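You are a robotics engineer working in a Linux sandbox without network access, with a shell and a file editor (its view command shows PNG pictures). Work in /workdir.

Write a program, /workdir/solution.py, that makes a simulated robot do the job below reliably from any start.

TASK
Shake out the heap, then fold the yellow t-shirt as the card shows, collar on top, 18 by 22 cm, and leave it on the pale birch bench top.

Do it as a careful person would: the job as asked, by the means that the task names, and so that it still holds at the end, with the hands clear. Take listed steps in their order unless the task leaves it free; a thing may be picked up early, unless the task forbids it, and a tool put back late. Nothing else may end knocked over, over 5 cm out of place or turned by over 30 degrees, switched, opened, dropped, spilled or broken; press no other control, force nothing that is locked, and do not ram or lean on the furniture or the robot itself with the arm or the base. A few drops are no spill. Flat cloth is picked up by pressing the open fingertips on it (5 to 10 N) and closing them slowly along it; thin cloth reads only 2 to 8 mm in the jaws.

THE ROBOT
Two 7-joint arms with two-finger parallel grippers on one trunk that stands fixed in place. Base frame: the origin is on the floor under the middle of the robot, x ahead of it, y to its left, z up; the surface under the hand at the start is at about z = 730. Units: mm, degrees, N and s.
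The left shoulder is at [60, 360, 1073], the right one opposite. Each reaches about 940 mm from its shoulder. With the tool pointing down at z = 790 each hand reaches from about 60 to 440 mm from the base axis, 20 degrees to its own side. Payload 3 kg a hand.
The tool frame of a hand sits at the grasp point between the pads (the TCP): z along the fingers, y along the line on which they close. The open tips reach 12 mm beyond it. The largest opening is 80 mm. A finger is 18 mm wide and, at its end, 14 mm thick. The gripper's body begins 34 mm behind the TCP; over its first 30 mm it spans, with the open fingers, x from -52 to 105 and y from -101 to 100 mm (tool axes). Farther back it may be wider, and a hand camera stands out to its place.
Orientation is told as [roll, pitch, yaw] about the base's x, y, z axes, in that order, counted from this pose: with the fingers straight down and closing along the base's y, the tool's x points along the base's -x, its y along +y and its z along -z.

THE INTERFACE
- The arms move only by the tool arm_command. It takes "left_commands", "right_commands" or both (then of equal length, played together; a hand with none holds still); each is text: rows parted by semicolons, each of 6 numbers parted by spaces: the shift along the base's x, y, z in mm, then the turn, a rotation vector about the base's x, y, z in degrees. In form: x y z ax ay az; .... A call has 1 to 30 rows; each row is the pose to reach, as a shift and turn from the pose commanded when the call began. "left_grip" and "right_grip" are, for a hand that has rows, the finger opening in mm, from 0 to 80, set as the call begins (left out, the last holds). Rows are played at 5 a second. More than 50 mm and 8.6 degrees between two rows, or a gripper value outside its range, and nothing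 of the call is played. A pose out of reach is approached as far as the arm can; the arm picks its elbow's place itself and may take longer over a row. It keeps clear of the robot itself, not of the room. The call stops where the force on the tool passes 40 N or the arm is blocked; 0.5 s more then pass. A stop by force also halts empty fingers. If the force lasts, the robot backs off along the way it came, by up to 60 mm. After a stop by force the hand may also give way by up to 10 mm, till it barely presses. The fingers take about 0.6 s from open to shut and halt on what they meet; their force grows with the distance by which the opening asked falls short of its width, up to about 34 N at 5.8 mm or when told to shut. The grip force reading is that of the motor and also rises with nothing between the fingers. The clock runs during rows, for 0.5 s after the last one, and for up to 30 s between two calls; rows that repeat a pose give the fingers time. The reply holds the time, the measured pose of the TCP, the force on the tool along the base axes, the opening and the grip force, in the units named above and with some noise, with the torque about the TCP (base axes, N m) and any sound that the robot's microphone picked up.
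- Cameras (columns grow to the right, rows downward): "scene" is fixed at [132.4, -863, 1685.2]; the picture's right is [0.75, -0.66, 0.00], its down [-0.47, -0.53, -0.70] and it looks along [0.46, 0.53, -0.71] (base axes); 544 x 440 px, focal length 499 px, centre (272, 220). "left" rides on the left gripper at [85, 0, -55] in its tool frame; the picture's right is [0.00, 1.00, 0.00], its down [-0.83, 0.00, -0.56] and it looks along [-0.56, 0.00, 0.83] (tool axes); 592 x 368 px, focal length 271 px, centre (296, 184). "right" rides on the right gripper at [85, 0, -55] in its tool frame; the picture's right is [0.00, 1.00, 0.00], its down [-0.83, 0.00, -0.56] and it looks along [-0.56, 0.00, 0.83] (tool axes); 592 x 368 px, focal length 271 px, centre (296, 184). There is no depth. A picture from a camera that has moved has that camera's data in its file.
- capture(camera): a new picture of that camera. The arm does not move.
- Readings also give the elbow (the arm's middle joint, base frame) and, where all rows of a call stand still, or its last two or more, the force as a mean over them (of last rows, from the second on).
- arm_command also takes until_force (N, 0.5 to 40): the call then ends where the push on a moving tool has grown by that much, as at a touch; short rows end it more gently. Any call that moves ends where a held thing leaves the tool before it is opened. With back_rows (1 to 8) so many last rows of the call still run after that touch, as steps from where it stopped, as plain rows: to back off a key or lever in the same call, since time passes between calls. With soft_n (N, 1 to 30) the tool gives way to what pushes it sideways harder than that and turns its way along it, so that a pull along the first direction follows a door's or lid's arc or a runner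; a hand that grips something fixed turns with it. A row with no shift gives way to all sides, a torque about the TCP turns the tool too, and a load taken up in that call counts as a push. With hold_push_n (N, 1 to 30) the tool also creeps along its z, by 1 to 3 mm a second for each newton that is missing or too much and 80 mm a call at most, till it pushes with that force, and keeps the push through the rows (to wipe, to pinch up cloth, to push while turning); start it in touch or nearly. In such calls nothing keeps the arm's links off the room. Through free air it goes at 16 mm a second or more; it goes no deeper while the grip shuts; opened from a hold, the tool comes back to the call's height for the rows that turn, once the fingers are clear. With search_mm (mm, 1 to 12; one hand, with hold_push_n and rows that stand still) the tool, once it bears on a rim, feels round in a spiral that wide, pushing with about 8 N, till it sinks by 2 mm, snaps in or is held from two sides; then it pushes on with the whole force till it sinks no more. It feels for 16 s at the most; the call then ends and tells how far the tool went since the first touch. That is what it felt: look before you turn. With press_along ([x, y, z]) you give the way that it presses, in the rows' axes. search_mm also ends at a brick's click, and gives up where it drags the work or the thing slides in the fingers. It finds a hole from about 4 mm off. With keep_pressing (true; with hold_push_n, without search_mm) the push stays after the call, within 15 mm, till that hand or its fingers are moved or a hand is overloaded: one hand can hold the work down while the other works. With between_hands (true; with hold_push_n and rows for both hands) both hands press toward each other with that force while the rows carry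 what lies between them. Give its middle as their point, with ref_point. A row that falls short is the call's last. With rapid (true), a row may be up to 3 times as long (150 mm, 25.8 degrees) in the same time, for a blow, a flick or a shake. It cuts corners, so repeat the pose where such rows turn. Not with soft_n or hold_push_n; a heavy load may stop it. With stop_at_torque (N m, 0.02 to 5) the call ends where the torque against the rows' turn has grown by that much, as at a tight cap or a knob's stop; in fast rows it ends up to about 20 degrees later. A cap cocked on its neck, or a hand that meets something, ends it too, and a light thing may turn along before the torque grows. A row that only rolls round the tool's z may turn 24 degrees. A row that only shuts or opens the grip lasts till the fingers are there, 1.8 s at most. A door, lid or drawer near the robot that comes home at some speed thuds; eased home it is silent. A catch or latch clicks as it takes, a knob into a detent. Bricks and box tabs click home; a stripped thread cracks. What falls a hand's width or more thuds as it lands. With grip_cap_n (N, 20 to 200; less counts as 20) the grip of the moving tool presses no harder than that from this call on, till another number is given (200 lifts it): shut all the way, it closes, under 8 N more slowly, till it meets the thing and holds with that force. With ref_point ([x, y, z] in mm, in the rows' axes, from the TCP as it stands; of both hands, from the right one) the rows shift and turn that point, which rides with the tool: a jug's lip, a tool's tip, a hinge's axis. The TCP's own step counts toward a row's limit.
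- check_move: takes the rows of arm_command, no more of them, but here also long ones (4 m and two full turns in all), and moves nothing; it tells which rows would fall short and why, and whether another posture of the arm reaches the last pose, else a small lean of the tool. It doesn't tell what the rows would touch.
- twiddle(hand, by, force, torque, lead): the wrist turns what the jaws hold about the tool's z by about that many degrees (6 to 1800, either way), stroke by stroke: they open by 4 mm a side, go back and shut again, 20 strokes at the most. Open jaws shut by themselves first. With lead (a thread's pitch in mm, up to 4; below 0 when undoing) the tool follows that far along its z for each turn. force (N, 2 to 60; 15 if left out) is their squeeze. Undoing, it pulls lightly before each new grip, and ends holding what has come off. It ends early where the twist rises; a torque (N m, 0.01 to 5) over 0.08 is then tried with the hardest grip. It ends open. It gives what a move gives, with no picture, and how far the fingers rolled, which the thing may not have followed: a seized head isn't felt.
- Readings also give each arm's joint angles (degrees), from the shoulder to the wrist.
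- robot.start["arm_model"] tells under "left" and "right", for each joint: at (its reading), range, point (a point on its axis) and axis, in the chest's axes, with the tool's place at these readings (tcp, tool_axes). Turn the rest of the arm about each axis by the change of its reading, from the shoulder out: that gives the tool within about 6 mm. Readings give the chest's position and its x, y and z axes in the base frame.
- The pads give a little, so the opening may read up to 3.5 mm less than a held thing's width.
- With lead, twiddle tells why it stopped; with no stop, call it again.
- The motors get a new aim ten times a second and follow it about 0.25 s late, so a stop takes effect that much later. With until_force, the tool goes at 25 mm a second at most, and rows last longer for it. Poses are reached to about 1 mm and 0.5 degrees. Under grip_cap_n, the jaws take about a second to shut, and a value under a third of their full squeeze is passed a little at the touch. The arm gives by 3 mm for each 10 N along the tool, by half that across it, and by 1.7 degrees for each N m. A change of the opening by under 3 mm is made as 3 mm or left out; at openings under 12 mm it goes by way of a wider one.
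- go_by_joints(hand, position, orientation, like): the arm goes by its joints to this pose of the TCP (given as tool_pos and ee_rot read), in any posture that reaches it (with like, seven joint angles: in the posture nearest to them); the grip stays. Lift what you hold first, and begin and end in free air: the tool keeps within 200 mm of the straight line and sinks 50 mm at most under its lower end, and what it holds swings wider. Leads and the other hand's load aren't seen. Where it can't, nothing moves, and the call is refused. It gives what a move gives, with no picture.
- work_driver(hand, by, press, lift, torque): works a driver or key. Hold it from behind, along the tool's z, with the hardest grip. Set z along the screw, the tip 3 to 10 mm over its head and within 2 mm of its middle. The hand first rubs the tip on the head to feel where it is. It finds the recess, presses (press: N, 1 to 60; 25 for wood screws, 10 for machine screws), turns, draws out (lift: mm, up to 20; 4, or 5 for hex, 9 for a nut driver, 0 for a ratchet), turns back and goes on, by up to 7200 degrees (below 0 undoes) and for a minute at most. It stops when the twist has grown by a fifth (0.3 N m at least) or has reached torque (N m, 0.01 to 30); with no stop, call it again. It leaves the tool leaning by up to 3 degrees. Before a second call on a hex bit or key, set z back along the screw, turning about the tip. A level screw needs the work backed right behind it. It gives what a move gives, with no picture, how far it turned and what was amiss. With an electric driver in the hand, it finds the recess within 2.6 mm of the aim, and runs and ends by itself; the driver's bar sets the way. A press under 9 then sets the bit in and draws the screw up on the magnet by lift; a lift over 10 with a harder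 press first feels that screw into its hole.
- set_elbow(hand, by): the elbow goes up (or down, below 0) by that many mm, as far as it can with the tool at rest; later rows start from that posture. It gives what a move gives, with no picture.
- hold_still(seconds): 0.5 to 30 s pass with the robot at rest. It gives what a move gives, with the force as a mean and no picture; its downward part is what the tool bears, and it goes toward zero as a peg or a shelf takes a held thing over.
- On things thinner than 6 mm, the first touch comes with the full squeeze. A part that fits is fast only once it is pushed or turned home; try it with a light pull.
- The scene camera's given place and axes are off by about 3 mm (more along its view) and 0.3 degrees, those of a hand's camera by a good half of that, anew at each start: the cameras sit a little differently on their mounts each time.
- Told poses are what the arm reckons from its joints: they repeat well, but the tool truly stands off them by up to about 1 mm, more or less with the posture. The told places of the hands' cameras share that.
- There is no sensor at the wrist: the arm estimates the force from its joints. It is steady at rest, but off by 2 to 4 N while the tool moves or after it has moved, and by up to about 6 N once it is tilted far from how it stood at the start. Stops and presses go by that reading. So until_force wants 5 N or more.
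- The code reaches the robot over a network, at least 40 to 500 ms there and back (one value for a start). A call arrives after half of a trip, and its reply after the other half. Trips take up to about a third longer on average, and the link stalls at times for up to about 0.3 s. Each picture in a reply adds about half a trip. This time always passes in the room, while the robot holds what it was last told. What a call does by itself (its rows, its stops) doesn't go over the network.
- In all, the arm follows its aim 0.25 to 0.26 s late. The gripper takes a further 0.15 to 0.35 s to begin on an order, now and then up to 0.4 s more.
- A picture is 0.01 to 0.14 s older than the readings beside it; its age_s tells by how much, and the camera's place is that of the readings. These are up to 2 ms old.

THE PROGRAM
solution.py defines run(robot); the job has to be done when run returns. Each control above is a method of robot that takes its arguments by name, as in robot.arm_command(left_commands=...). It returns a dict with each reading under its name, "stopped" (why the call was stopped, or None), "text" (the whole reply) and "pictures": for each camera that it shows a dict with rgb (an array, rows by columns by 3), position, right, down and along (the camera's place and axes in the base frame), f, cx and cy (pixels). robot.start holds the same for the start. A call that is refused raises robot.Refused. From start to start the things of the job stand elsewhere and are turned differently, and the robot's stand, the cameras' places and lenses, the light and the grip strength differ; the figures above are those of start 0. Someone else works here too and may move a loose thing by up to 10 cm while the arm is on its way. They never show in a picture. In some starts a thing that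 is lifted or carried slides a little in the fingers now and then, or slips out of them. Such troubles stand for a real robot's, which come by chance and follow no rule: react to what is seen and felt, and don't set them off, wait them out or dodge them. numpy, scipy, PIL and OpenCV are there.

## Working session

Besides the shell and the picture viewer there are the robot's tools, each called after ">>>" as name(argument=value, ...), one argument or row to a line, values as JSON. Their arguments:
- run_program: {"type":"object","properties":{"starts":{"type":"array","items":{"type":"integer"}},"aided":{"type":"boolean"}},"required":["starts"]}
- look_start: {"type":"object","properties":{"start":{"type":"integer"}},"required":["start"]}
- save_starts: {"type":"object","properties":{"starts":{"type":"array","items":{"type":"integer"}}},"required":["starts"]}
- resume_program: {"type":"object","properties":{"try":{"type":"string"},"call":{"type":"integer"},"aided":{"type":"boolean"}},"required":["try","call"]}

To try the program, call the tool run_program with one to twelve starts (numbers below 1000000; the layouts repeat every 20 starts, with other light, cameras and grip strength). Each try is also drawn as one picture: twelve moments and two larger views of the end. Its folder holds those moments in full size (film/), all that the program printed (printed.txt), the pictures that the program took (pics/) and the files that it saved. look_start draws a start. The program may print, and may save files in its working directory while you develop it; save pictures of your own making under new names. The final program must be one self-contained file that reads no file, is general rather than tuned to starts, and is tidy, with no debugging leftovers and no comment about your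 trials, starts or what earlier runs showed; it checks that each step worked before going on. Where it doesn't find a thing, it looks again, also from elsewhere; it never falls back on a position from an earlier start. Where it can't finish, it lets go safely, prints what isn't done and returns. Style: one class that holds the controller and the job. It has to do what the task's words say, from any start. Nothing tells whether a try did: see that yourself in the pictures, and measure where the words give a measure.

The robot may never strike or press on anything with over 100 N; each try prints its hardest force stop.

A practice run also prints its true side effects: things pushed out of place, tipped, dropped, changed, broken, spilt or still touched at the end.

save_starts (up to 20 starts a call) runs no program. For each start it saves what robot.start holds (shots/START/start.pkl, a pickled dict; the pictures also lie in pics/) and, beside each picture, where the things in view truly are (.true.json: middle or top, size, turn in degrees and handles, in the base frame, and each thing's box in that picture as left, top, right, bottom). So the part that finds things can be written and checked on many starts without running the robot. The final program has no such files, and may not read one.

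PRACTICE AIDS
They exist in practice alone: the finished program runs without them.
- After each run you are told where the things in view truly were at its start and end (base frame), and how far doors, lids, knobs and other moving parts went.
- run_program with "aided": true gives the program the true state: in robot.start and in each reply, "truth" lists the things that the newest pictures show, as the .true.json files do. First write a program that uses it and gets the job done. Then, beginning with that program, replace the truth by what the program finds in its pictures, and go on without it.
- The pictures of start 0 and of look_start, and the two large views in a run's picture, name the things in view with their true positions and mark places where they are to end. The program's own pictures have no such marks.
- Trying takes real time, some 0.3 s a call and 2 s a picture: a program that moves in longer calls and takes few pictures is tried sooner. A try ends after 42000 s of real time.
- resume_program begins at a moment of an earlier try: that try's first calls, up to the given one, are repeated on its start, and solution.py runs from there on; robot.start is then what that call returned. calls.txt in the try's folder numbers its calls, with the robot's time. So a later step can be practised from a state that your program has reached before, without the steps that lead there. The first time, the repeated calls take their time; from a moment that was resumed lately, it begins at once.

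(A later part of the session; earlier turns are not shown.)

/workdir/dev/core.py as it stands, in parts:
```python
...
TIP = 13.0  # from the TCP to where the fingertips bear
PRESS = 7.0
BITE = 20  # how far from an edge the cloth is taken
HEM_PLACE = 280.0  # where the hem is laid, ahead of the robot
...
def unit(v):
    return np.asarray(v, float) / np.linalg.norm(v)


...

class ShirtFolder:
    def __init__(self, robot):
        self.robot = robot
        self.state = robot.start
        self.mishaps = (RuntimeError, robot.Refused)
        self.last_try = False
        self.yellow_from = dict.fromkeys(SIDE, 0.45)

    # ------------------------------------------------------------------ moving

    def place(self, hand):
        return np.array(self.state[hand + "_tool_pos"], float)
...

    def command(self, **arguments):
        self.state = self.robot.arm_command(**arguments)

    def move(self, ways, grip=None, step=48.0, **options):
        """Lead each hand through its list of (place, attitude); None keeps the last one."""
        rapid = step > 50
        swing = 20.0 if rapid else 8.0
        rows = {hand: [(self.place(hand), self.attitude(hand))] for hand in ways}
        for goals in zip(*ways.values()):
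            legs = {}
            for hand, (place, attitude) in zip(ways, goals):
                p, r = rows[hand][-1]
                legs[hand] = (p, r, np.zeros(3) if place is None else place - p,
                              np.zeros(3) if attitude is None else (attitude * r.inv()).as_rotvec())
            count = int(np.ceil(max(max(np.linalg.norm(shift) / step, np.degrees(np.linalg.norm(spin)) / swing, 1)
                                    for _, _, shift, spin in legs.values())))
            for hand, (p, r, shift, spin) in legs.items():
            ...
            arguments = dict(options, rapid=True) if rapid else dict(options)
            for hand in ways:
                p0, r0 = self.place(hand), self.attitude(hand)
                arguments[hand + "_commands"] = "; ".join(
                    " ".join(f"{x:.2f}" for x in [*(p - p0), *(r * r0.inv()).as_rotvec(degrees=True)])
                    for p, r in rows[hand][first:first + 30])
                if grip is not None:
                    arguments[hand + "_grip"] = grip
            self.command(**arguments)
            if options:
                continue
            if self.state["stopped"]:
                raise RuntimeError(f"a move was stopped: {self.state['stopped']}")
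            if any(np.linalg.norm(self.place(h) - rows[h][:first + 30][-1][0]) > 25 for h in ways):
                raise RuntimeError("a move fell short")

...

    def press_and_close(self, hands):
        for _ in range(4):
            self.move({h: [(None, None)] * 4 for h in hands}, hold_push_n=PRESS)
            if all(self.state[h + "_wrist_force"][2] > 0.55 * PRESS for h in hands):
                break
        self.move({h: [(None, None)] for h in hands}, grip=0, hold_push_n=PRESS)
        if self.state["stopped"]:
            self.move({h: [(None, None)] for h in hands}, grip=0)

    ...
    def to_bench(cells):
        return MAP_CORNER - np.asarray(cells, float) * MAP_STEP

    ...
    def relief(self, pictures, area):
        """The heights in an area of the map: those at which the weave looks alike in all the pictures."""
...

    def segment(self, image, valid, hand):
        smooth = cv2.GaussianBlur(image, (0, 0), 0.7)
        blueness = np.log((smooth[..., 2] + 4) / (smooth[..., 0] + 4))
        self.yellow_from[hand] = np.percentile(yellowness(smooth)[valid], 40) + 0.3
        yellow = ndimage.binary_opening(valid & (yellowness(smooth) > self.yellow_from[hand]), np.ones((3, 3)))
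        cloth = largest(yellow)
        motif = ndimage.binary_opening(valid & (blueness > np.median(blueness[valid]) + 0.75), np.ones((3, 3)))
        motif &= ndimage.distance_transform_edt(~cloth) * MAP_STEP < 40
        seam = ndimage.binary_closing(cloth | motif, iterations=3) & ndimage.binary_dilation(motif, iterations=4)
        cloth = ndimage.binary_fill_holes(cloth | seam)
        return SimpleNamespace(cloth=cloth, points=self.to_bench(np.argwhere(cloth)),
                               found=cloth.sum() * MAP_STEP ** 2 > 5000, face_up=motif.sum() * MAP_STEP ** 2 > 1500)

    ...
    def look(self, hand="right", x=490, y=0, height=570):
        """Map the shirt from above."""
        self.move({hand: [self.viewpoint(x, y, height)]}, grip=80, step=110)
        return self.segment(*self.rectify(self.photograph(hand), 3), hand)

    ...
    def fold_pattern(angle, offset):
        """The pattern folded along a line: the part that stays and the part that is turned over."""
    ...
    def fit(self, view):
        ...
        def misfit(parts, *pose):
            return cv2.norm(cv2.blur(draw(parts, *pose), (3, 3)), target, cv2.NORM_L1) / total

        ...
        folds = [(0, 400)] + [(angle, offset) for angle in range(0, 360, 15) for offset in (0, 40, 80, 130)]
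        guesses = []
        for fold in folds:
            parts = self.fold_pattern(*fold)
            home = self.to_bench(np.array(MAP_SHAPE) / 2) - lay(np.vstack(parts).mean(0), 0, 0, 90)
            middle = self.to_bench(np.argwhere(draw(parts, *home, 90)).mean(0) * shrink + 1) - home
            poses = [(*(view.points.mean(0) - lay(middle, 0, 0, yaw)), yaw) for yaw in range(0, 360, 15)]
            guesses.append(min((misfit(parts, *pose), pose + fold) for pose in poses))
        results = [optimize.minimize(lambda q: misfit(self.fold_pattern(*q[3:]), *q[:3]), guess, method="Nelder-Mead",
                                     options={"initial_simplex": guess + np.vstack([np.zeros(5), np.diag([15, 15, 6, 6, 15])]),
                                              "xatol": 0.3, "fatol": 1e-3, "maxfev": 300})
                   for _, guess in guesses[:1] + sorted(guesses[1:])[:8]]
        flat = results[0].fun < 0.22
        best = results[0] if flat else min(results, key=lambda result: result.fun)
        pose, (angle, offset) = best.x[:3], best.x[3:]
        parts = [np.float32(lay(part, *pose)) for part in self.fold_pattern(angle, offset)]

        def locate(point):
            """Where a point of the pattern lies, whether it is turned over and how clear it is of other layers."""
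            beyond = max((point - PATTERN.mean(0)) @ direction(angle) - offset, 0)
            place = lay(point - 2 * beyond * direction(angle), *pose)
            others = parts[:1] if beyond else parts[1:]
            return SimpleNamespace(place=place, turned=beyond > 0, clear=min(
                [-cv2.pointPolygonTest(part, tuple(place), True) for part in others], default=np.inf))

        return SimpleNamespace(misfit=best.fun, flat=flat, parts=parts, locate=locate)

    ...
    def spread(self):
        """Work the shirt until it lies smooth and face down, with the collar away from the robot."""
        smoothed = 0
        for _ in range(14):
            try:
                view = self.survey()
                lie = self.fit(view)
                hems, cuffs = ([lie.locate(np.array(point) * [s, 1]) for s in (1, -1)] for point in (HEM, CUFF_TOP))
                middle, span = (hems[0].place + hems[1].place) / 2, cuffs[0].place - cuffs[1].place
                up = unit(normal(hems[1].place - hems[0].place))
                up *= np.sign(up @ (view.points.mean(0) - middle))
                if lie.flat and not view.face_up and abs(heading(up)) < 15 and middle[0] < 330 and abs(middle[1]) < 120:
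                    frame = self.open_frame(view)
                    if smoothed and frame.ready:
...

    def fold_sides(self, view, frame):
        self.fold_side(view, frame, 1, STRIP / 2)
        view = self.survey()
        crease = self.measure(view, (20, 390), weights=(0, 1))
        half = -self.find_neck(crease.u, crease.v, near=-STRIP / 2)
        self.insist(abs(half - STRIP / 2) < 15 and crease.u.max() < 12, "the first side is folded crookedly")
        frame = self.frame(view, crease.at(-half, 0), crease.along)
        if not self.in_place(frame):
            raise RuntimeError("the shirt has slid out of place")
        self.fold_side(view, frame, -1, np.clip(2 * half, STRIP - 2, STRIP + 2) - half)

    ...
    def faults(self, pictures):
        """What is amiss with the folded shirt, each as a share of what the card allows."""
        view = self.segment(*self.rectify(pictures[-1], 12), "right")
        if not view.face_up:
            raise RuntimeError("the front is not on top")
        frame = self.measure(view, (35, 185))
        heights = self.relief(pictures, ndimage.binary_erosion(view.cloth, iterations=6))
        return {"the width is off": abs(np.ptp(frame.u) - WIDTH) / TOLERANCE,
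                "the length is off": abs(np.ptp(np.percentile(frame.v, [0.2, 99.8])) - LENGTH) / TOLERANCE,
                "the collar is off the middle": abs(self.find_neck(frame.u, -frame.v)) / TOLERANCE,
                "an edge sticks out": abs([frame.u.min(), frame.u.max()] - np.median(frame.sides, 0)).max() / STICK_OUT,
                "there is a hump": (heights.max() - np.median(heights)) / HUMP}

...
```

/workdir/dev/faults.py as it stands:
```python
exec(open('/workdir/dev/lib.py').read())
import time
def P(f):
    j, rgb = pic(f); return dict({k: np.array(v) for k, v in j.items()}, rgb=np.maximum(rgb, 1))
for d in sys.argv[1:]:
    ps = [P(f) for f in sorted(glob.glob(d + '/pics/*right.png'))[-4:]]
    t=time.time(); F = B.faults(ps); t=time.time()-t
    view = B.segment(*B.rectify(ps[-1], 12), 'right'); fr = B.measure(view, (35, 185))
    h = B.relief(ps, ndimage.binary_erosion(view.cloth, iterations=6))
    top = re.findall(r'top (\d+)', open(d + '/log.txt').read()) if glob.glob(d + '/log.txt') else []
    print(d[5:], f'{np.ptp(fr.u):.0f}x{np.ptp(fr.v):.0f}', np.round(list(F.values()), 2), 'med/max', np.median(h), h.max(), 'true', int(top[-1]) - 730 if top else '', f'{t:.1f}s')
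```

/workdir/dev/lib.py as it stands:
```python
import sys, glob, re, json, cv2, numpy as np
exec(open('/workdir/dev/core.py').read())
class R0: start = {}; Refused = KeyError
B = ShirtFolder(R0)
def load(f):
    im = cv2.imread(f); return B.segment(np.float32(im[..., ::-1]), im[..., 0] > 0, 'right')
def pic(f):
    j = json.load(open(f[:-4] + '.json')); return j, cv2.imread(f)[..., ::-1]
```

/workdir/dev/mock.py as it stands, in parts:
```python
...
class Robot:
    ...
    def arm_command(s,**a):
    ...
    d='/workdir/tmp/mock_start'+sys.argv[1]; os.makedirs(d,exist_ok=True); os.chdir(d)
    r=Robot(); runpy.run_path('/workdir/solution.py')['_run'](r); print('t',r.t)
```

```bash
cd /workdir; python3 - <<'E'
s=open('dev/core.py').read()
def rep(a,b):
    global s
    assert s.count(a)==1,a
    s=s.replace(a,b)
rep("return np.asarray(v, float) / np.linalg.norm(v)","return np.asarray(v, float) / max(np.linalg.norm(v), 1e-9)")
rep('''        return SimpleNamespace(cloth=cloth, points=self.to_bench(np.argwhere(cloth)),''','''        return SimpleNamespace(cloth=cloth, motif=motif, points=self.to_bench(np.argwhere(cloth)),''')
rep('''        heights = self.relief(pictures, ndimage.binary_erosion(view.cloth, iterations=6))
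''','''        inner, plain = (ndimage.binary_erosion(area, iterations=6) for area in (view.cloth, view.motif))
        heights = self.relief(pictures, inner & ~plain)
''')
rep('''        results = [optimize.minimize(lambda q: misfit(self.fold_pattern(*q[3:]), *q[:3]), guess, method="Nelder-Mead",
                                     options={"initial_simplex": guess + np.vstack([np.zeros(5), np.diag([15, 15, 6, 6, 15])]),
                                              "xatol": 0.3, "fatol": 1e-3, "maxfev": 300})
''','''        steps = np.vstack([np.zeros(5), np.diag([15, 15, 6, 6, 15])])
        results = [optimize.minimize(lambda q: misfit(self.fold_pattern(*q[3:]), *q[:3]), guess, method="Nelder-Mead",
                                     options=dict(initial_simplex=guess + steps, xatol=0.3, fatol=1e-3, maxfev=300))
''')
rep('''class ShirtFolder:
''','''class ShirtFolder:
    """The controller and the job. A step that does not work raises RuntimeError, and the job goes on from a new look."""

'''.replace("The controller and the job. A step that does not work raises RuntimeError, and the job goes on from a new look.","The controller and the job. A step that fails raises RuntimeError; the job then goes on from a new look."))
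rep('''    def press_and_close(self, hands):
''','''    def press_and_close(self, hands):
        """Press the open fingertips on the cloth and close them along it."""
''')
rep('''    def segment(self, image, valid, hand):
''','''    def segment(self, image, valid, hand):
        """Tell the yellow cloth, and the blue motif on its front, from the bench."""
''')
rep('''    def fold_sides(self, view, frame):
''','''    def fold_sides(self, view, frame):
        """Fold the left side in, then the right one as far from the neck."""
''')
rep('''        """Lead each hand through its list of (place, attitude); None keeps the last one."""
''','''        """Lead each hand through its list of (place, attitude); None keeps the last one.

        Options go to arm_command. A move with options is meant to touch, so it may stop short.
        """
''')
rep('''        """Work the shirt until it lies smooth and face down, with the collar away from the robot."""
''','''        """Work the shirt until it lies smooth and face down, with the collar away from the robot.

        Each round takes the best hold that its outline offers: the shoulders, the hem, the cuffs or else any tip.
        """
''')
rep("PRESS = 7.0\n","PRESS = 7.0  # N on the cloth while the fingers close\n")
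open('dev/core.py','w').write(s)
E
cat > dev/final.py <<'E'
"""core.py without the two hooks for logging -> solution.py"""
s=open('/workdir/dev/core.py').read()
for a,b in (('''    def command(self, **arguments):
        self.state = self.robot.arm_command(**arguments)

''',''),('self.command(**arguments)','self.state = self.robot.arm_command(**arguments)'),('flat=flat, parts=parts, ','flat=flat, ')):
    assert s.count(a)==1,a; s=s.replace(a,b)
open('/workdir/solution.py','w').write(s)
E
python3 dev/final.py; python3 -m py_compile solution.py; python3 -m pyflakes solution.py 2>&1 | head; awk 'length>120{print FNR": "length}' solution.py; python3 dev/humps.py runs/017_start* runs/016_start62 | cut -c1-45 | paste - -; python3 - <<'E'
import re,ast,builtins
s=open('/workdir/solution.py').read()
for n in set(re.findall(r'def (\w+)',s)+re.findall(r'\b[A-Z][A-Z_]{2,}\b',s)):
    if len(re.findall(r'\b'+n+r'\b',s))<2: print('once:',n)
E
```

```text
python3.13: No module named pyflakes
017_start72 [0.37 0.15 0.12 0.55 0.29] 28.0 3	017_start72 [0.08 0.4  0.18 0.71 0.41] 26.0 3
017_start73 [0.   0.41 0.41 0.27 0.41] 27.0 4	017_start73 [0.   0.42 0.24 0.38 0.47] 25.0 3
017_start74 [0.02 0.21 0.53 0.42 0.29] 26.0 3	017_start75 [0.26 0.31 0.18 0.71 0.41] 24.0 3
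017_start76 [0.08 0.5  0.06 0.52 0.29] 23.0 2	017_start76 [0.34 0.16 0.24 0.7  0.35] 22.0 2
017_start77 [0.27 0.41 0.18 0.6  0.41] 23.0 3	017_start78 [0.72 0.09 0.88 1.15 0.59] 32.0 4
017_start78 [0.08 0.27 0.59 0.76 0.59] 30.0 4	017_start79 [0.3  0.14 0.41 0.33 0.59] 26.0 4
017_start79 [0.11 0.55 0.12 0.42 0.35] 29.0 3	017_start80 [0.5  0.12 0.29 0.28 0.35] 25.0 4
017_start80 [0.2  0.17 1.12 0.42 0.41] 24.0 3	017_start80 [0.2  0.29 0.12 0.2  0.53] 23.0 3
017_start81 [0.04 0.3  0.24 0.46 0.59] 27.0 3	017_start82 [0.17 0.6  0.06 0.24 0.41] 23.0 3
017_start83 [0.15 0.53 0.12 0.36 0.47] 29.0 4	016_start62 [0.37 0.84 0.47 0.24 0.94] 28.0 4
once: INTER_CUBIC
once: INTER_AREA
once: __init__
```

>>> run_program(
  starts=[1004,2005,3006,4007,5008,6009,7010,8011,9012,10013,11014,12015],
)

```text
start 1004: the program ran to its end; ended at 808 s after 430 calls; force stops 0; side effects: none; picture: runs/018_start1004/film.png
truly, at the start (base frame, mm): pale birch bench top top [650.0, -30.0, 730.0], turned -90.0 degrees; yellow t-shirt middle [487.0, -99.0, 762.0], its own corners (two of the hem, then the upper outer ends) [[566.0, -95.0, 731.0], [494.0, -104.0, 731.0], [438.0, -1.0, 731.0], [542.0, -176.0, 731.0]], the middle of its top edge [403.0, -77.0, 735.0], 21% lying open; folding card middle [920.0, -104.0, 863.0], turned -87.0 degrees
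truly, at the end (base frame, mm): pale birch bench top top [650.0, -30.0, 730.0], turned -90.0 degrees; yellow t-shirt middle [517.0, 4.0, 743.0], its own corners (two of the hem, then the upper outer ends) [[407.0, -24.0, 735.0], [408.0, 35.0, 736.0], [500.0, -62.0, 747.0], [526.0, 80.0, 738.0]], the middle of its top edge [404.0, 12.0, 738.0], 24% lying open; handle of the big window middle [244.0, 619.0, 1177.0], turned to 0.0 degrees (shut 0.0, open 90.0)
truly, parts that move: sash of the big window turns from 0 (shut) to 80 (open) degrees: 0 at the start, 0 to 0 on the way, 0 at the end; handle of the big window turns from 0 (shut) to 90 (open) degrees: 0 at the start, 0 to 0 on the way, 0 at the end
Beginning again: the width is off.
Looking again: the arms would come too close to each other.
The shirt is folded as the card shows.

start 2005: the program ran to its end; ended at 357 s after 179 calls; force stops 0; side effects: none; picture: runs/018_start2005/film.png
truly, at the start (base frame, mm): pale birch bench top top [650.0, -30.0, 730.0], turned -90.0 degrees; yellow t-shirt middle [493.0, -81.0, 762.0], its own corners (two of the hem, then the upper outer ends) [[414.0, -86.0, 731.0], [486.0, -77.0, 731.0], [542.0, -179.0, 731.0], [438.0, -4.0, 731.0]], the middle of its top edge [577.0, -103.0, 735.0], 20% lying open; folding card middle [908.0, -132.0, 863.0], turned -88.0 degrees
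truly, at the end (base frame, mm): pale birch bench top top [650.0, -30.0, 730.0], turned -90.0 degrees; yellow t-shirt middle [506.0, 4.0, 744.0], its own corners (two of the hem, then the upper outer ends) [[418.0, -26.0, 732.0], [399.0, 39.0, 735.0], [482.0, -63.0, 751.0], [503.0, 64.0, 739.0]], the middle of its top edge [401.0, 16.0, 742.0], 24% lying open
The shirt is folded as the card shows.

start 3006: the program ran to its end; ended at 347 s after 183 calls; force stops 1, the hardest at 40 N; side effects: none; picture: runs/018_start3006/film.png
truly, at the start (base frame, mm): pale birch bench top top [650.0, -30.0, 730.0], turned -90.0 degrees; yellow t-shirt middle [493.0, -81.0, 762.0], its own corners (two of the hem, then the upper outer ends) [[414.0, -85.0, 731.0], [486.0, -76.0, 731.0], [542.0, -179.0, 731.0], [438.0, -4.0, 731.0]], the middle of its top edge [577.0, -103.0, 735.0], 20% lying open; folding card middle [900.0, -50.0, 863.0], turned -81.0 degrees
truly, at the end (base frame, mm): pale birch bench top top [650.0, -30.0, 730.0], turned -90.0 degrees; yellow t-shirt middle [515.0, 6.0, 743.0], its own corners (two of the hem, then the upper outer ends) [[408.0, -43.0, 734.0], [412.0, 41.0, 735.0], [493.0, -49.0, 743.0], [508.0, 67.0, 739.0]], the middle of its top edge [404.0, 17.0, 732.0], 26% lying open
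Looking again: a move was stopped: stopped in row 3 (left hand): the force on the tool passed its limit at 40 N (the readings are from after the stop); the commanded pose is now the measured one.
The shirt is folded as the card shows.

start 4007: the program ran to its end; ended at 301 s after 134 calls; force stops 0; side effects: none; picture: runs/018_start4007/film.png
truly, at the start (base frame, mm): pale birch bench top top [650.0, -30.0, 730.0], turned -90.0 degrees; yellow t-shirt middle [487.0, -99.0, 762.0], its own corners (two of the hem, then the upper outer ends) [[566.0, -95.0, 731.0], [494.0, -104.0, 731.0], [438.0, -1.0, 731.0], [542.0, -176.0, 731.0]], the middle of its top edge [403.0, -77.0, 735.0], 21% lying open; folding card middle [932.0, -107.0, 863.0], turned -91.0 degrees
truly, at the end (base frame, mm): pale birch bench top top [650.0, -30.0, 730.0], turned -90.0 degrees; yellow t-shirt middle [511.0, 1.0, 744.0], its own corners (two of the hem, then the upper outer ends) [[400.0, -36.0, 736.0], [410.0, 45.0, 734.0], [489.0, -65.0, 748.0], [489.0, 65.0, 740.0]], the middle of its top edge [399.0, 3.0, 734.0], 24% lying open
The shirt is folded as the card shows.

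start 5008: the program ran to its end; ended at 352 s after 180 calls; force stops 0; side effects: none; picture: runs/018_start5008/film.png
truly, at the start (base frame, mm): pale birch bench top top [650.0, -30.0, 730.0], turned -90.0 degrees; yellow t-shirt middle [493.0, -81.0, 762.0], its own corners (two of the hem, then the upper outer ends) [[414.0, -86.0, 731.0], [486.0, -77.0, 731.0], [542.0, -179.0, 731.0], [438.0, -4.0, 731.0]], the middle of its top edge [577.0, -103.0, 735.0], 20% lying open
truly, at the end (base frame, mm): pale birch bench top top [650.0, -30.0, 730.0], turned -90.0 degrees; yellow t-shirt middle [513.0, 5.0, 743.0], its own corners (two of the hem, then the upper outer ends) [[402.0, -36.0, 736.0], [412.0, 45.0, 735.0], [486.0, -50.0, 750.0], [500.0, 74.0, 738.0]], the middle of its top edge [400.0, 18.0, 732.0], 26% lying open; handle of the big window middle [244.0, 619.0, 1177.0], turned to 0.0 degrees (shut 0.0, open 90.0)
truly, parts that move: handle of the big window turns from 0 (shut) to 90 (open) degrees: 0 at the start, 0 to 0 on the way, 0 at the end
The shirt is folded as the card shows.

start 6009: the program ran to its end; ended at 258 s after 133 calls; force stops 0; side effects: none; picture: runs/018_start6009/film.png
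truly, at the start (base frame, mm): pale birch bench top top [650.0, -30.0, 730.0], turned -90.0 degrees; yellow t-shirt middle [487.0, -99.0, 762.0], its own corners (two of the hem, then the upper outer ends) [[566.0, -95.0, 731.0], [494.0, -104.0, 731.0], [438.0, -1.0, 731.0], [542.0, -176.0, 731.0]], the middle of its top edge [403.0, -77.0, 735.0], 21% lying open; folding card middle [916.0, -32.0, 863.0], turned -87.0 degrees; handle of the big window middle [244.0, 619.0, 1177.0], turned to 0.0 degrees (shut 0.0, open 90.0)
truly, at the end (base frame, mm): pale birch bench top top [650.0, -30.0, 730.0], turned -90.0 degrees; yellow t-shirt middle [517.0, 0.0, 743.0], its own corners (two of the hem, then the upper outer ends) [[412.0, -43.0, 734.0], [418.0, 34.0, 735.0], [499.0, -55.0, 743.0], [516.0, 76.0, 739.0]], the middle of its top edge [401.0, 6.0, 732.0], 25% lying open; handle of the big window middle [244.0, 619.0, 1177.0], turned to 0.0 degrees (shut 0.0, open 90.0)
truly, parts that move: handle of the big window turns from 0 (shut) to 90 (open) degrees: 0 at the start, 0 to 0 on the way, 0 at the end
The shirt is folded as the card shows.

start 7010: the program ran to its end; ended at 357 s after 179 calls; force stops 0; side effects: none; picture: runs/018_start7010/film.png
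truly, at the start (base frame, mm): pale birch bench top top [650.0, -30.0, 730.0], turned -90.0 degrees; yellow t-shirt middle [493.0, -81.0, 762.0], its own corners (two of the hem, then the upper outer ends) [[414.0, -85.0, 731.0], [486.0, -76.0, 731.0], [542.0, -179.0, 731.0], [438.0, -4.0, 731.0]], the middle of its top edge [577.0, -103.0, 735.0], 20% lying open; folding card middle [912.0, -87.0, 863.0], turned -87.0 degrees
truly, at the end (base frame, mm): pale birch bench top top [650.0, -30.0, 730.0], turned -90.0 degrees; yellow t-shirt middle [521.0, 1.0, 743.0], its own corners (two of the hem, then the upper outer ends) [[407.0, -36.0, 738.0], [405.0, 27.0, 736.0], [506.0, -64.0, 744.0], [517.0, 70.0, 739.0]], the middle of its top edge [412.0, 7.0, 739.0], 24% lying open
The shirt is folded as the card shows.

start 8011: the program ran to its end; ended at 320 s after 151 calls; force stops 0; side effects: none; picture: runs/018_start8011/film.png
truly, at the start (base frame, mm): pale birch bench top top [650.0, -30.0, 730.0], turned -90.0 degrees; yellow t-shirt middle [487.0, -99.0, 762.0], its own corners (two of the hem, then the upper outer ends) [[566.0, -95.0, 731.0], [494.0, -104.0, 731.0], [438.0, -1.0, 731.0], [542.0, -176.0, 731.0]], the middle of its top edge [403.0, -77.0, 735.0], 21% lying open; folding card middle [920.0, -106.0, 863.0], turned -93.0 degrees; handle of the big window middle [244.0, 619.0, 1177.0], turned to 0.0 degrees (shut 0.0, open 90.0)
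truly, at the end (base frame, mm): pale birch bench top top [650.0, -30.0, 730.0], turned -90.0 degrees; yellow t-shirt middle [515.0, 4.0, 743.0], its own corners (two of the hem, then the upper outer ends) [[409.0, -54.0, 736.0], [408.0, 32.0, 735.0], [492.0, -54.0, 745.0], [510.0, 82.0, 737.0]], the middle of its top edge [400.0, 11.0, 732.0], 25% lying open; handle of the big window middle [244.0, 619.0, 1177.0], turned to 0.0 degrees (shut 0.0, open 90.0)
truly, parts that move: handle of the big window turns from 0 (shut) to 90 (open) degrees: 0 at the start, 0 to 0 on the way, 0 at the end
The shirt is folded as the card shows.

start 9012: the program ran to its end; ended at 1039 s after 450 calls; force stops 0; side effects: none; picture: runs/018_start9012/film.png
truly, at the start (base frame, mm): pale birch bench top top [650.0, -30.0, 730.0], turned -90.0 degrees; yellow t-shirt middle [493.0, -81.0, 762.0], its own corners (two of the hem, then the upper outer ends) [[414.0, -85.0, 731.0], [486.0, -76.0, 731.0], [542.0, -179.0, 731.0], [438.0, -4.0, 731.0]], the middle of its top edge [577.0, -103.0, 735.0], 20% lying open; folding card middle [903.0, -97.0, 863.0], turned -83.0 degrees
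truly, at the end (base frame, mm): pale birch bench top top [650.0, -30.0, 730.0], turned -90.0 degrees; yellow t-shirt middle [511.0, -2.0, 743.0], its own corners (two of the hem, then the upper outer ends) [[407.0, -29.0, 735.0], [414.0, 39.0, 740.0], [485.0, -67.0, 747.0], [499.0, 52.0, 739.0]], the middle of its top edge [399.0, -3.0, 733.0], 26% lying open; handle of the big window middle [244.0, 619.0, 1177.0], turned to 0.0 degrees (shut 0.0, open 90.0)
truly, parts that move: sash of the big window turns from 0 (shut) to 80 (open) degrees: 0 at the start, 0 to 0 on the way, 0 at the end; handle of the big window turns from 0 (shut) to 90 (open) degrees: 0 at the start, 0 to 0 on the way, 0 at the end
Beginning again: the width is off.
Looking again: the arms would come too close to each other.
The shirt is folded as the card shows.

start 10013: the program ran to its end; ended at 1235 s after 642 calls; force stops 0; side effects: none; picture: runs/018_start10013/film.png
truly, at the start (base frame, mm): pale birch bench top top [650.0, -30.0, 730.0], turned -90.0 degrees; yellow t-shirt middle [493.0, -81.0, 762.0], its own corners (two of the hem, then the upper outer ends) [[414.0, -86.0, 731.0], [486.0, -77.0, 731.0], [542.0, -179.0, 731.0], [438.0, -4.0, 731.0]], the middle of its top edge [577.0, -103.0, 735.0], 20% lying open; folding card middle [912.0, -54.0, 863.0], turned -90.0 degrees
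truly, at the end (base frame, mm): pale birch bench top top [650.0, -30.0, 730.0], turned -90.0 degrees; yellow t-shirt middle [509.0, 3.0, 744.0], its own corners (two of the hem, then the upper outer ends) [[398.0, -40.0, 736.0], [418.0, 30.0, 750.0], [488.0, -64.0, 755.0], [497.0, 68.0, 739.0]], the middle of its top edge [396.0, 6.0, 740.0], 25% lying open; handle of the big window middle [244.0, 619.0, 1177.0], turned to 0.0 degrees (shut 0.0, open 90.0)
truly, parts that move: handle of the big window turns from 0 (shut) to 90 (open) degrees: 0 at the start, 0 to 0 on the way, 0 at the end; sash of the big window turns from 0 (shut) to 80 (open) degrees: 0 at the start, 0 to 0 on the way, 0 at the end
Beginning again: an edge sticks out.
Beginning again: the width is off.
Looking again: the arms would come too close to each other.
The shirt is folded as the card shows.

start 11014: the program ran to its end; ended at 1212 s after 632 calls; force stops 0; side effects: none; picture: runs/018_start11014/film.png
truly, at the start (base frame, mm): pale birch bench top top [650.0, -30.0, 730.0], turned -90.0 degrees; yellow t-shirt middle [487.0, -99.0, 762.0], its own corners (two of the hem, then the upper outer ends) [[566.0, -95.0, 731.0], [494.0, -104.0, 731.0], [438.0, -1.0, 731.0], [542.0, -176.0, 731.0]], the middle of its top edge [403.0, -77.0, 735.0], 21% lying open; folding card middle [910.0, -81.0, 863.0], turned -91.0 degrees
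truly, at the end (base frame, mm): pale birch bench top top [650.0, -30.0, 730.0], turned -90.0 degrees; yellow t-shirt middle [510.0, 0.0, 743.0], its own corners (two of the hem, then the upper outer ends) [[400.0, -53.0, 741.0], [412.0, 41.0, 735.0], [489.0, -64.0, 746.0], [501.0, 71.0, 742.0]], the middle of its top edge [397.0, 1.0, 732.0], 25% lying open
truly, parts that move: sash of the big window turns from 0 (shut) to 80 (open) degrees: 0 at the start, 0 to 0 on the way, 0 at the end
Beginning again: an edge sticks out.
Looking again: the arms would come too close to each other.
Beginning again: the first side is folded crookedly.
The shirt is folded as the card shows.

start 12015: the program ran to its end; ended at 311 s after 149 calls; force stops 0; side effects: none; picture: runs/018_start12015/film.png
truly, at the start (base frame, mm): pale birch bench top top [650.0, -30.0, 730.0], turned -90.0 degrees; yellow t-shirt middle [487.0, -99.0, 762.0], its own corners (two of the hem, then the upper outer ends) [[566.0, -95.0, 731.0], [494.0, -104.0, 731.0], [438.0, -1.0, 731.0], [542.0, -176.0, 731.0]], the middle of its top edge [403.0, -77.0, 735.0], 21% lying open; folding card middle [924.0, -129.0, 863.0], turned -88.0 degrees
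truly, at the end (base frame, mm): pale birch bench top top [650.0, -30.0, 730.0], turned -90.0 degrees; yellow t-shirt middle [513.0, 0.0, 743.0], its own corners (two of the hem, then the upper outer ends) [[412.0, -42.0, 741.0], [408.0, 18.0, 740.0], [487.0, -61.0, 748.0], [507.0, 68.0, 739.0]], the middle of its top edge [402.0, 4.0, 740.0], 26% lying open; handle of the big window middle [244.0, 619.0, 1177.0], turned to 0.0 degrees (shut 0.0, open 90.0)
truly, parts that move: handle of the big window turns from 0 (shut) to 90 (open) degrees: 0 at the start, 0 to 0 on the way, 0 at the end
The shirt is folded as the card shows.
```

```bash
cd /workdir; cp solution.py dev/solution_018.py; python3 dev/faults.py runs/018_start* | cut -c1-28 | paste - - -; ls runs/018_start3006; grep -n -i -B3 -A2 "stop" runs/018_start3006/calls.txt | cut -c1-330 | head -30;  python3 dev/humps.py runs/018_start* >/dev/null
```

```text
018_start10013 177x219 [0.16	018_start1004 178x218 [0.14 	018_start11014 179x225 [0.09
018_start12015 190x221 [0.6 	018_start2005 179x220 [0.07 	018_start3006 188x219 [0.46 
018_start4007 175x218 [0.28 	018_start5008 187x225 [0.43 	018_start6009 180x219 [0.   
018_start7010 175x214 [0.3  	018_start8011 181x221 [0.05 	018_start9012 186x221 [0.35 
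calls.txt
film
film.png
pics
printed.txt
solution.py
```

View /workdir/tmp/a.png

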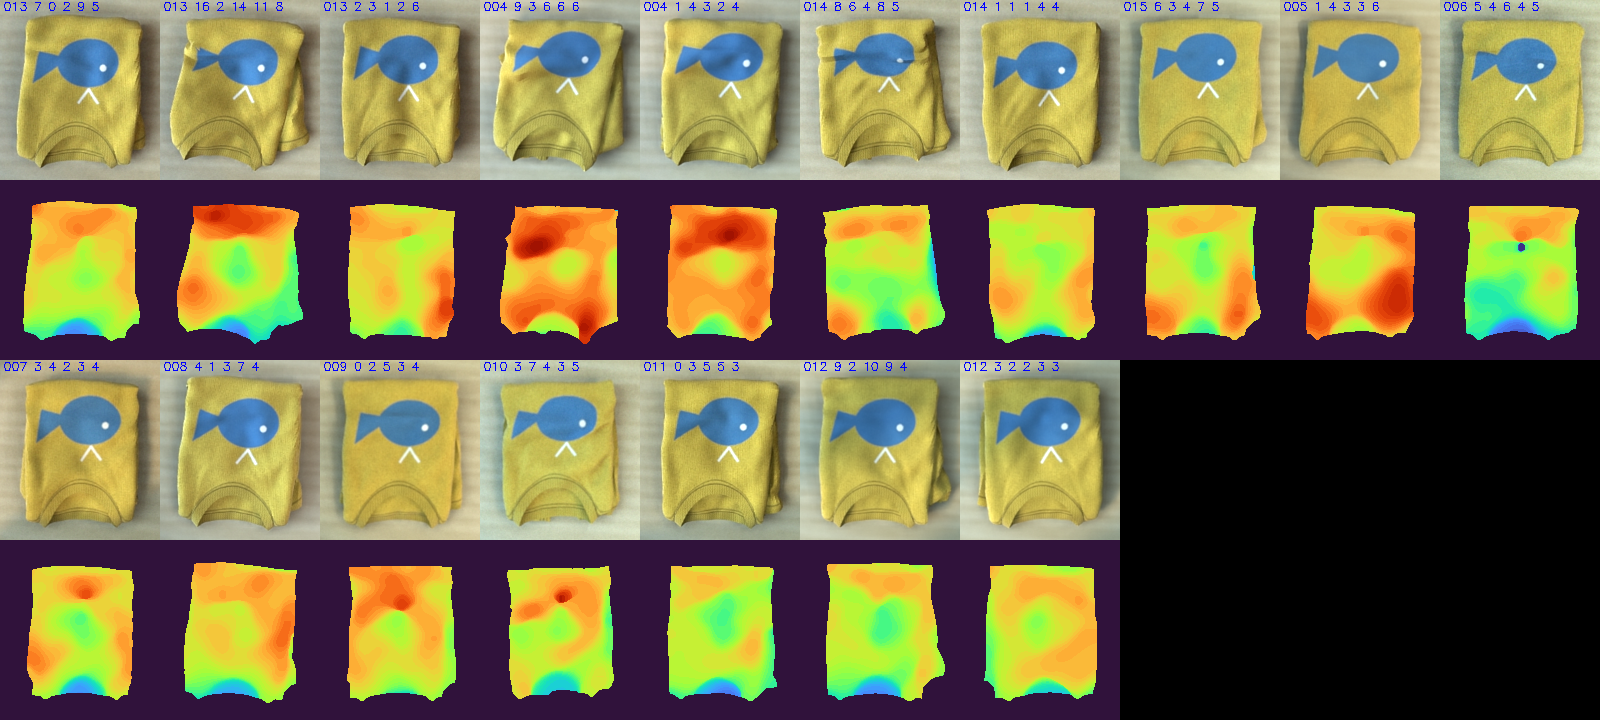

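View /workdir/runs/018_start3006/film.png

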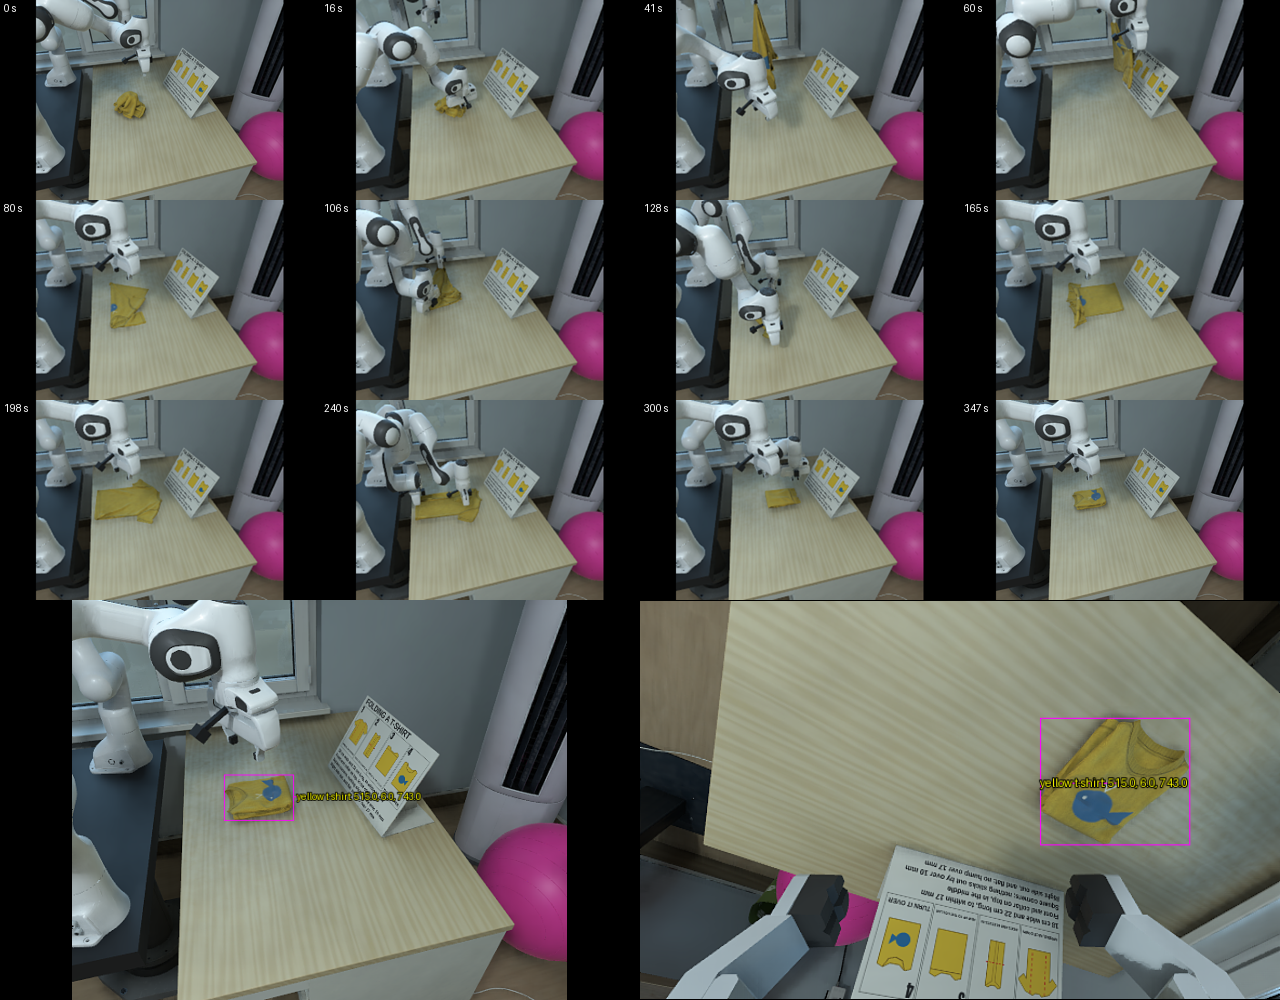

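```bash
cd /workdir; sed -n 36,75p runs/018_start3006/calls.txt | cut -c1-260; ls runs/018_start3006/pics | grep png | head -24 | tr '\n' ' '; ls runs/018_start3006/film
```

```text
36 72.3 s go_by_joints
37 74.5 s go_by_joints
38 76.3 s arm_command
39 76.4 s capture
40 79.8 s go_by_joints
41 82.2 s arm_command
42 82.4 s capture
43 83.8 s arm_command
44 85.3 s arm_command
45 86.8 s arm_command
46 88.2 s arm_command
47 90.0 s arm_command
48 92.4 s arm_command
49 95.6 s arm_command
50 100.0 s arm_command
51 101.8 s arm_command
52 102.0 s capture
53 104.2 s arm_command
54 104.3 s capture
55 105.7 s arm_command
56 107.2 s arm_command
57 108.7 s arm_command
58 111.8 s arm_command
59 114.1 s arm_command
60 117.2 s arm_command
61 121.7 s arm_command
62 123.4 s arm_command
63 123.6 s capture
64 125.5 s arm_command
65 125.6 s capture
66 127.0 s arm_command
67 128.5 s arm_command
68 130.0 s arm_command
69 132.3 s arm_command
70 134.9 s arm_command
71 139.2 s arm_command
72 142.0 s arm_command
73 144.2 s go_by_joints
74 146.3 s go_by_joints
75 148.0 s arm_command
000_left.png 000_right.png 000_scene.png 005_right.png 009_right.png 020_left.png 022_left.png 034_right.png 036_right.png 051_right.png 055_left.png 068_right.png 070_right.png 082_left.png 084_left.png 098_right.png 101_left.png 102_right.png 113_right.png 117_left.png 118_right.png 129_right.png 133_left.png 134_right.png 00_0s.png
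01_16s.png
02_41s.png
03_60s.png
04_80s.png
05_106s.png
06_128s.png
07_165s.png
08_198s.png
09_240s.png
10_300s.png
11_347s.png
```

```bash
cd /workdir; for s in 3006 2005; do awk '{printf "%s:%s%s ", $1, $2, substr($4,1,1)}' runs/018_start$s/calls.txt | cut -c1-1000; echo; done; python3 dev/mont.py 4 400 runs/018_start3006/pics/0{05,09,20,22,34,36,51,55,68,70,82,84,98}_*.png runs/018_start3006/film/0[346]*.png
```

```text
1:2.1g 2:3.7g 3:5.6a 4:5.8c 5:9.0g 6:11.3a 7:11.5c 8:12.8a 9:14.3a 10:16.4a 11:18.9a 12:22.1a 13:26.7a 14:28.5a 15:28.7c 16:30.7a 17:30.9c 18:32.3a 19:33.7a 20:35.2a 21:38.3a 22:40.6a 23:43.8a 24:48.3a 25:49.9a 26:50.1c 27:52.2a 28:52.4c 29:53.8a 30:55.2a 31:56.7a 32:59.7a 33:63.0a 34:67.2a 35:70.1a 36:72.3g 37:74.5g 38:76.3a 39:76.4c 40:79.8g 41:82.2a 42:82.4c 43:83.8a 44:85.3a 45:86.8a 46:88.2a 47:90.0a 48:92.4a 49:95.6a 50:100.0a 51:101.8a 52:102.0c 53:104.2a 54:104.3c 55:105.7a 56:107.2a 57:108.7a 58:111.8a 59:114.1a 60:117.2a 61:121.7a 62:123.4a 63:123.6c 64:125.5a 65:125.6c 66:127.0a 67:128.5a 68:130.0a 69:132.3a 70:134.9a 71:139.2a 72:142.0a 73:144.2g 74:146.3g 75:148.0a 76:148.2c 77:151.4g 78:154.4a 79:154.6c 80:154.8c 81:156.3a 82:158.2a 83:159.3a 84:162.2g 85:165.0g 86:165.8g 87:166.7g 88:168.4a 89:168.6c 90:171.7g 91:174.3a 92:174.4c 93:174.7c 94:176.1a 95:177.5a 96:178.8a 97:181.2a 98:184.9a 99:188.0a 100:190.2g 101:192.5g 102:194.3a 103:194.5c 104:197.7g 105:200.2a 106:200

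1:1.6g 2:3.7g 3:6.0a 4:6.1c 5:10.0g 6:13.0a 7:13.1c 8:14.3a 9:15.7a 10:17.1a 11:22.7a 12:25.1a 13:28.2a 14:33.4a 15:35.1a 16:35.2c 17:37.0a 18:37.1c 19:38.3a 20:39.7a 21:41.1a 22:44.3a 23:46.7a 24:49.7a 25:54.1a 26:55.7a 27:55.9c 28:57.9a 29:58.0c 30:59.3a 31:60.7a 32:61.9a 33:64.3a 34:66.8a 35:71.0a 36:73.8a 37:76.0g 38:78.1g 39:80.6a 40:80.6c 41:84.5g 42:86.8a 43:88.8a 44:88.8c 45:89.0c 46:90.2a 47:91.6a 48:93.2a 49:96.0a 50:99.1a 51:103.3a 52:106.6a 53:108.7g 54:110.8g 55:112.5a 56:112.6c 57:115.7g 58:118.0a 59:118.0c 60:118.2c 61:119.4a 62:120.8a 63:122.0a 64:124.4a 65:128.1a 66:135.2a 67:137.5g 68:139.6g 69:141.2a 70:141.2c 71:144.4g 72:147.2a 73:147.3c 74:147.5c 75:148.8a 76:150.2a 77:151.7a 78:159.1a 79:162.5a 80:165.7a 81:169.2g 82:172.6g 83:174.9a 84:175.0c 85:178.8g 86:180.7a 87:183.2a 88:183.2c 89:183.3c 90:184.6a 91:186.0a 92:187.6a 93:190.4a 94:194.1a 95:198.2a 96:200.3g 97:202.7g 98:204.3a 99:204.4c 100:207.5g 101:209.9a 102:210.0c 103:210.2c 104:211.4a 105:212.8a 106:214
```

View /workdir/tmp/a.png

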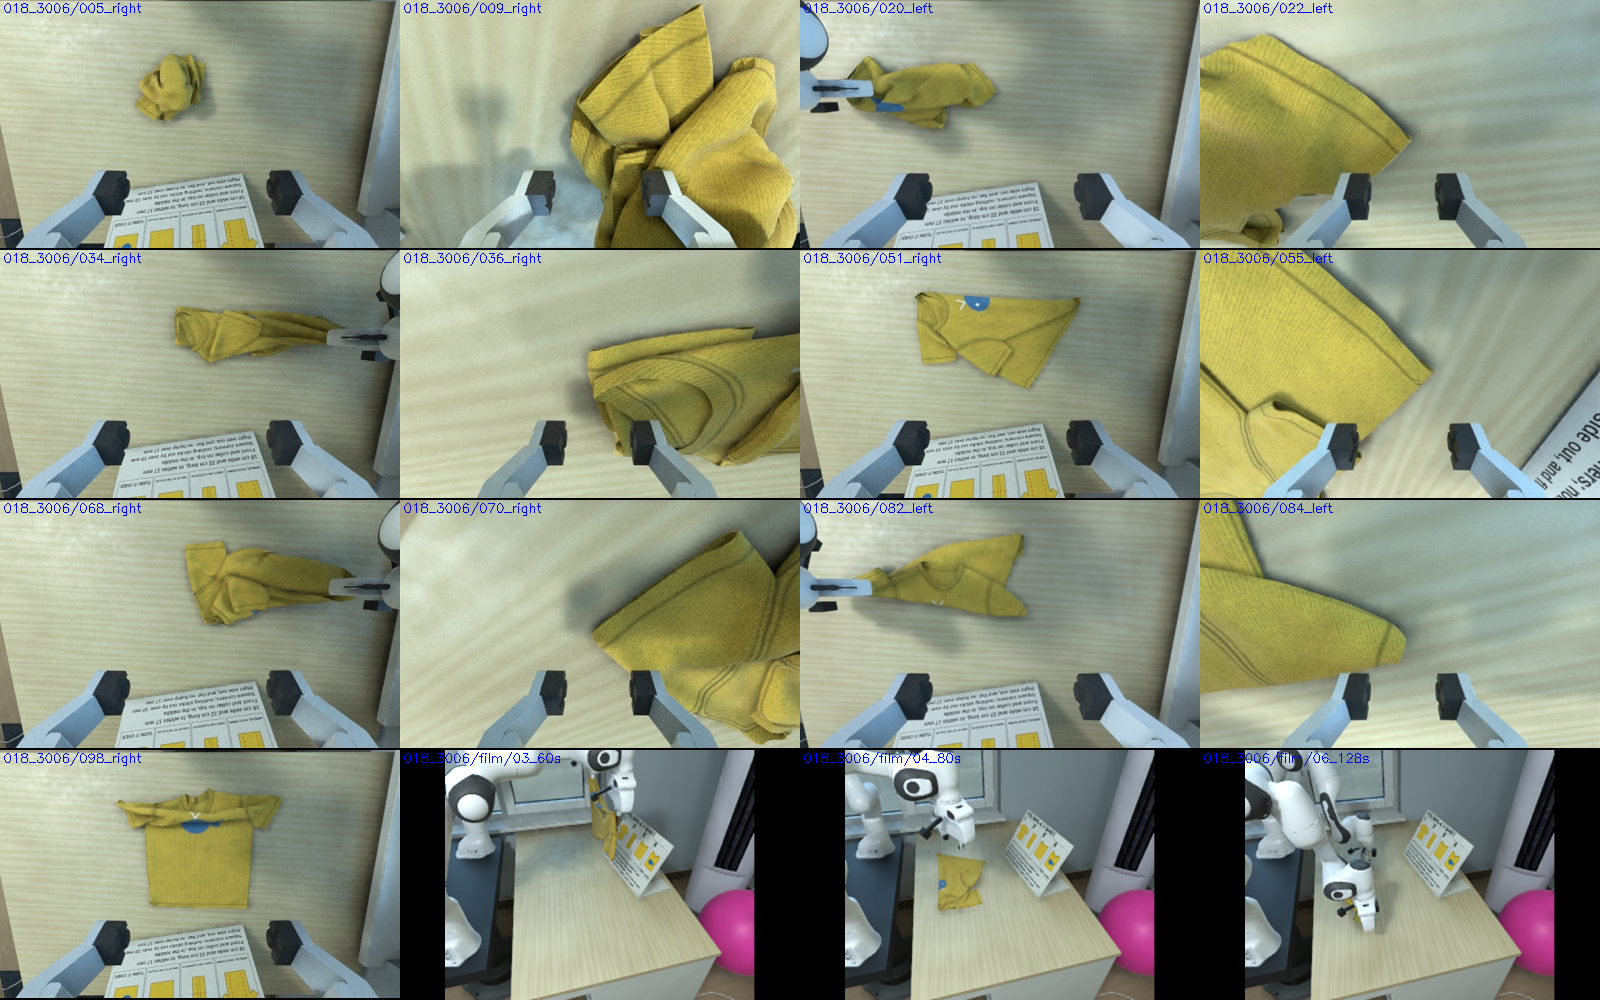

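```bash
cd /workdir; python3 - <<'E'
exec(open('/workdir/dev/lib.py').read())
d='runs/018_start3006/pics/'
def P(f):
    j, rgb = pic(f); return dict({k: np.array(v) for k, v in j.items()}, rgb=np.maximum(rgb, 1))
for n in ('101_left','102_right','117_left','118_right'):
    p=P(d+n+'.png'); y=p['right']; z=0.83*p['along']-0.56*p['down']; x=-0.56*p['along']-0.83*p['down']
    print(n, (p['position']-85*x+55*z).round(), y.round(2))
E
python3 dev/mont.py 3 560 runs/018_start3006/pics/{098,101,102,113,117,118}_*.png; python3 - <<'E'
import json,glob,numpy as np
R=[]
for d in sorted(glob.glob('/workdir/shots/*')):
    for f in glob.glob(d+'/pics/*true.json'):
        j=json.load(open(f)); j=j if isinstance(j,list) else j.get('things',[])
        c=[t for t in j if 'card' in t['name']]
        if c:
            c=c[0]; a=np.radians(c['yaw']+90); n=np.array([np.cos(a),np.sin(a)])
            fx=lambda y: c['centre'][0]+(-c['size'][1]/2-(y-c['centre'][1])*n[1])/n[0]
            R.append((d.split('/')[-1],c['centre'][:2],c['yaw'],round(fx(min(150,c['centre'][1]+210))),round(fx(-150)))); break
print(*R,sep='\n')
E
```

```text
101_left [708. 138. 784.] [ 1.   -0.01 -0.  ]
102_right [ 696. -149.  783.] [-1.    0.01 -0.  ]
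117_left [708. 137. 783.] [ 1.   -0.02 -0.01]
118_right [ 696. -149.  783.] [-1.    0.03 -0.  ]
('0', [905.0, -131.0], -84.0, 786, 810)
('1', [902.0, -67.0], -99.0, 838, 791)
('10', [912.0, -87.0], -87.0, 804, 819)
('11', [920.0, -106.0], -93.0, 834, 821)
('12', [903.0, -97.0], -83.0, 780, 812)
('13', [912.0, -54.0], -90.0, 816, 816)
('14', [910.0, -81.0], -91.0, 817, 812)
('15', [924.0, -129.0], -88.0, 820, 828)
('16', [910.0, -149.0], -95.0, 832, 813)
('18', [913.0, -140.0], -91.0, 820, 816)
('19', [903.0, -44.0], -90.0, 806, 806)
('2', [907.0, -26.0], -85.0, 795, 821)
('3', [923.0, -108.0], -93.0, 837, 824)
('4', [920.0, -104.0], -87.0, 812, 826)
('5', [908.0, -132.0], -88.0, 804, 812)
('7', [932.0, -107.0], -91.0, 839, 835)
('8', [924.0, -51.0], -90.0, 828, 828)
('9', [916.0, -32.0], -87.0, 810, 826)
```

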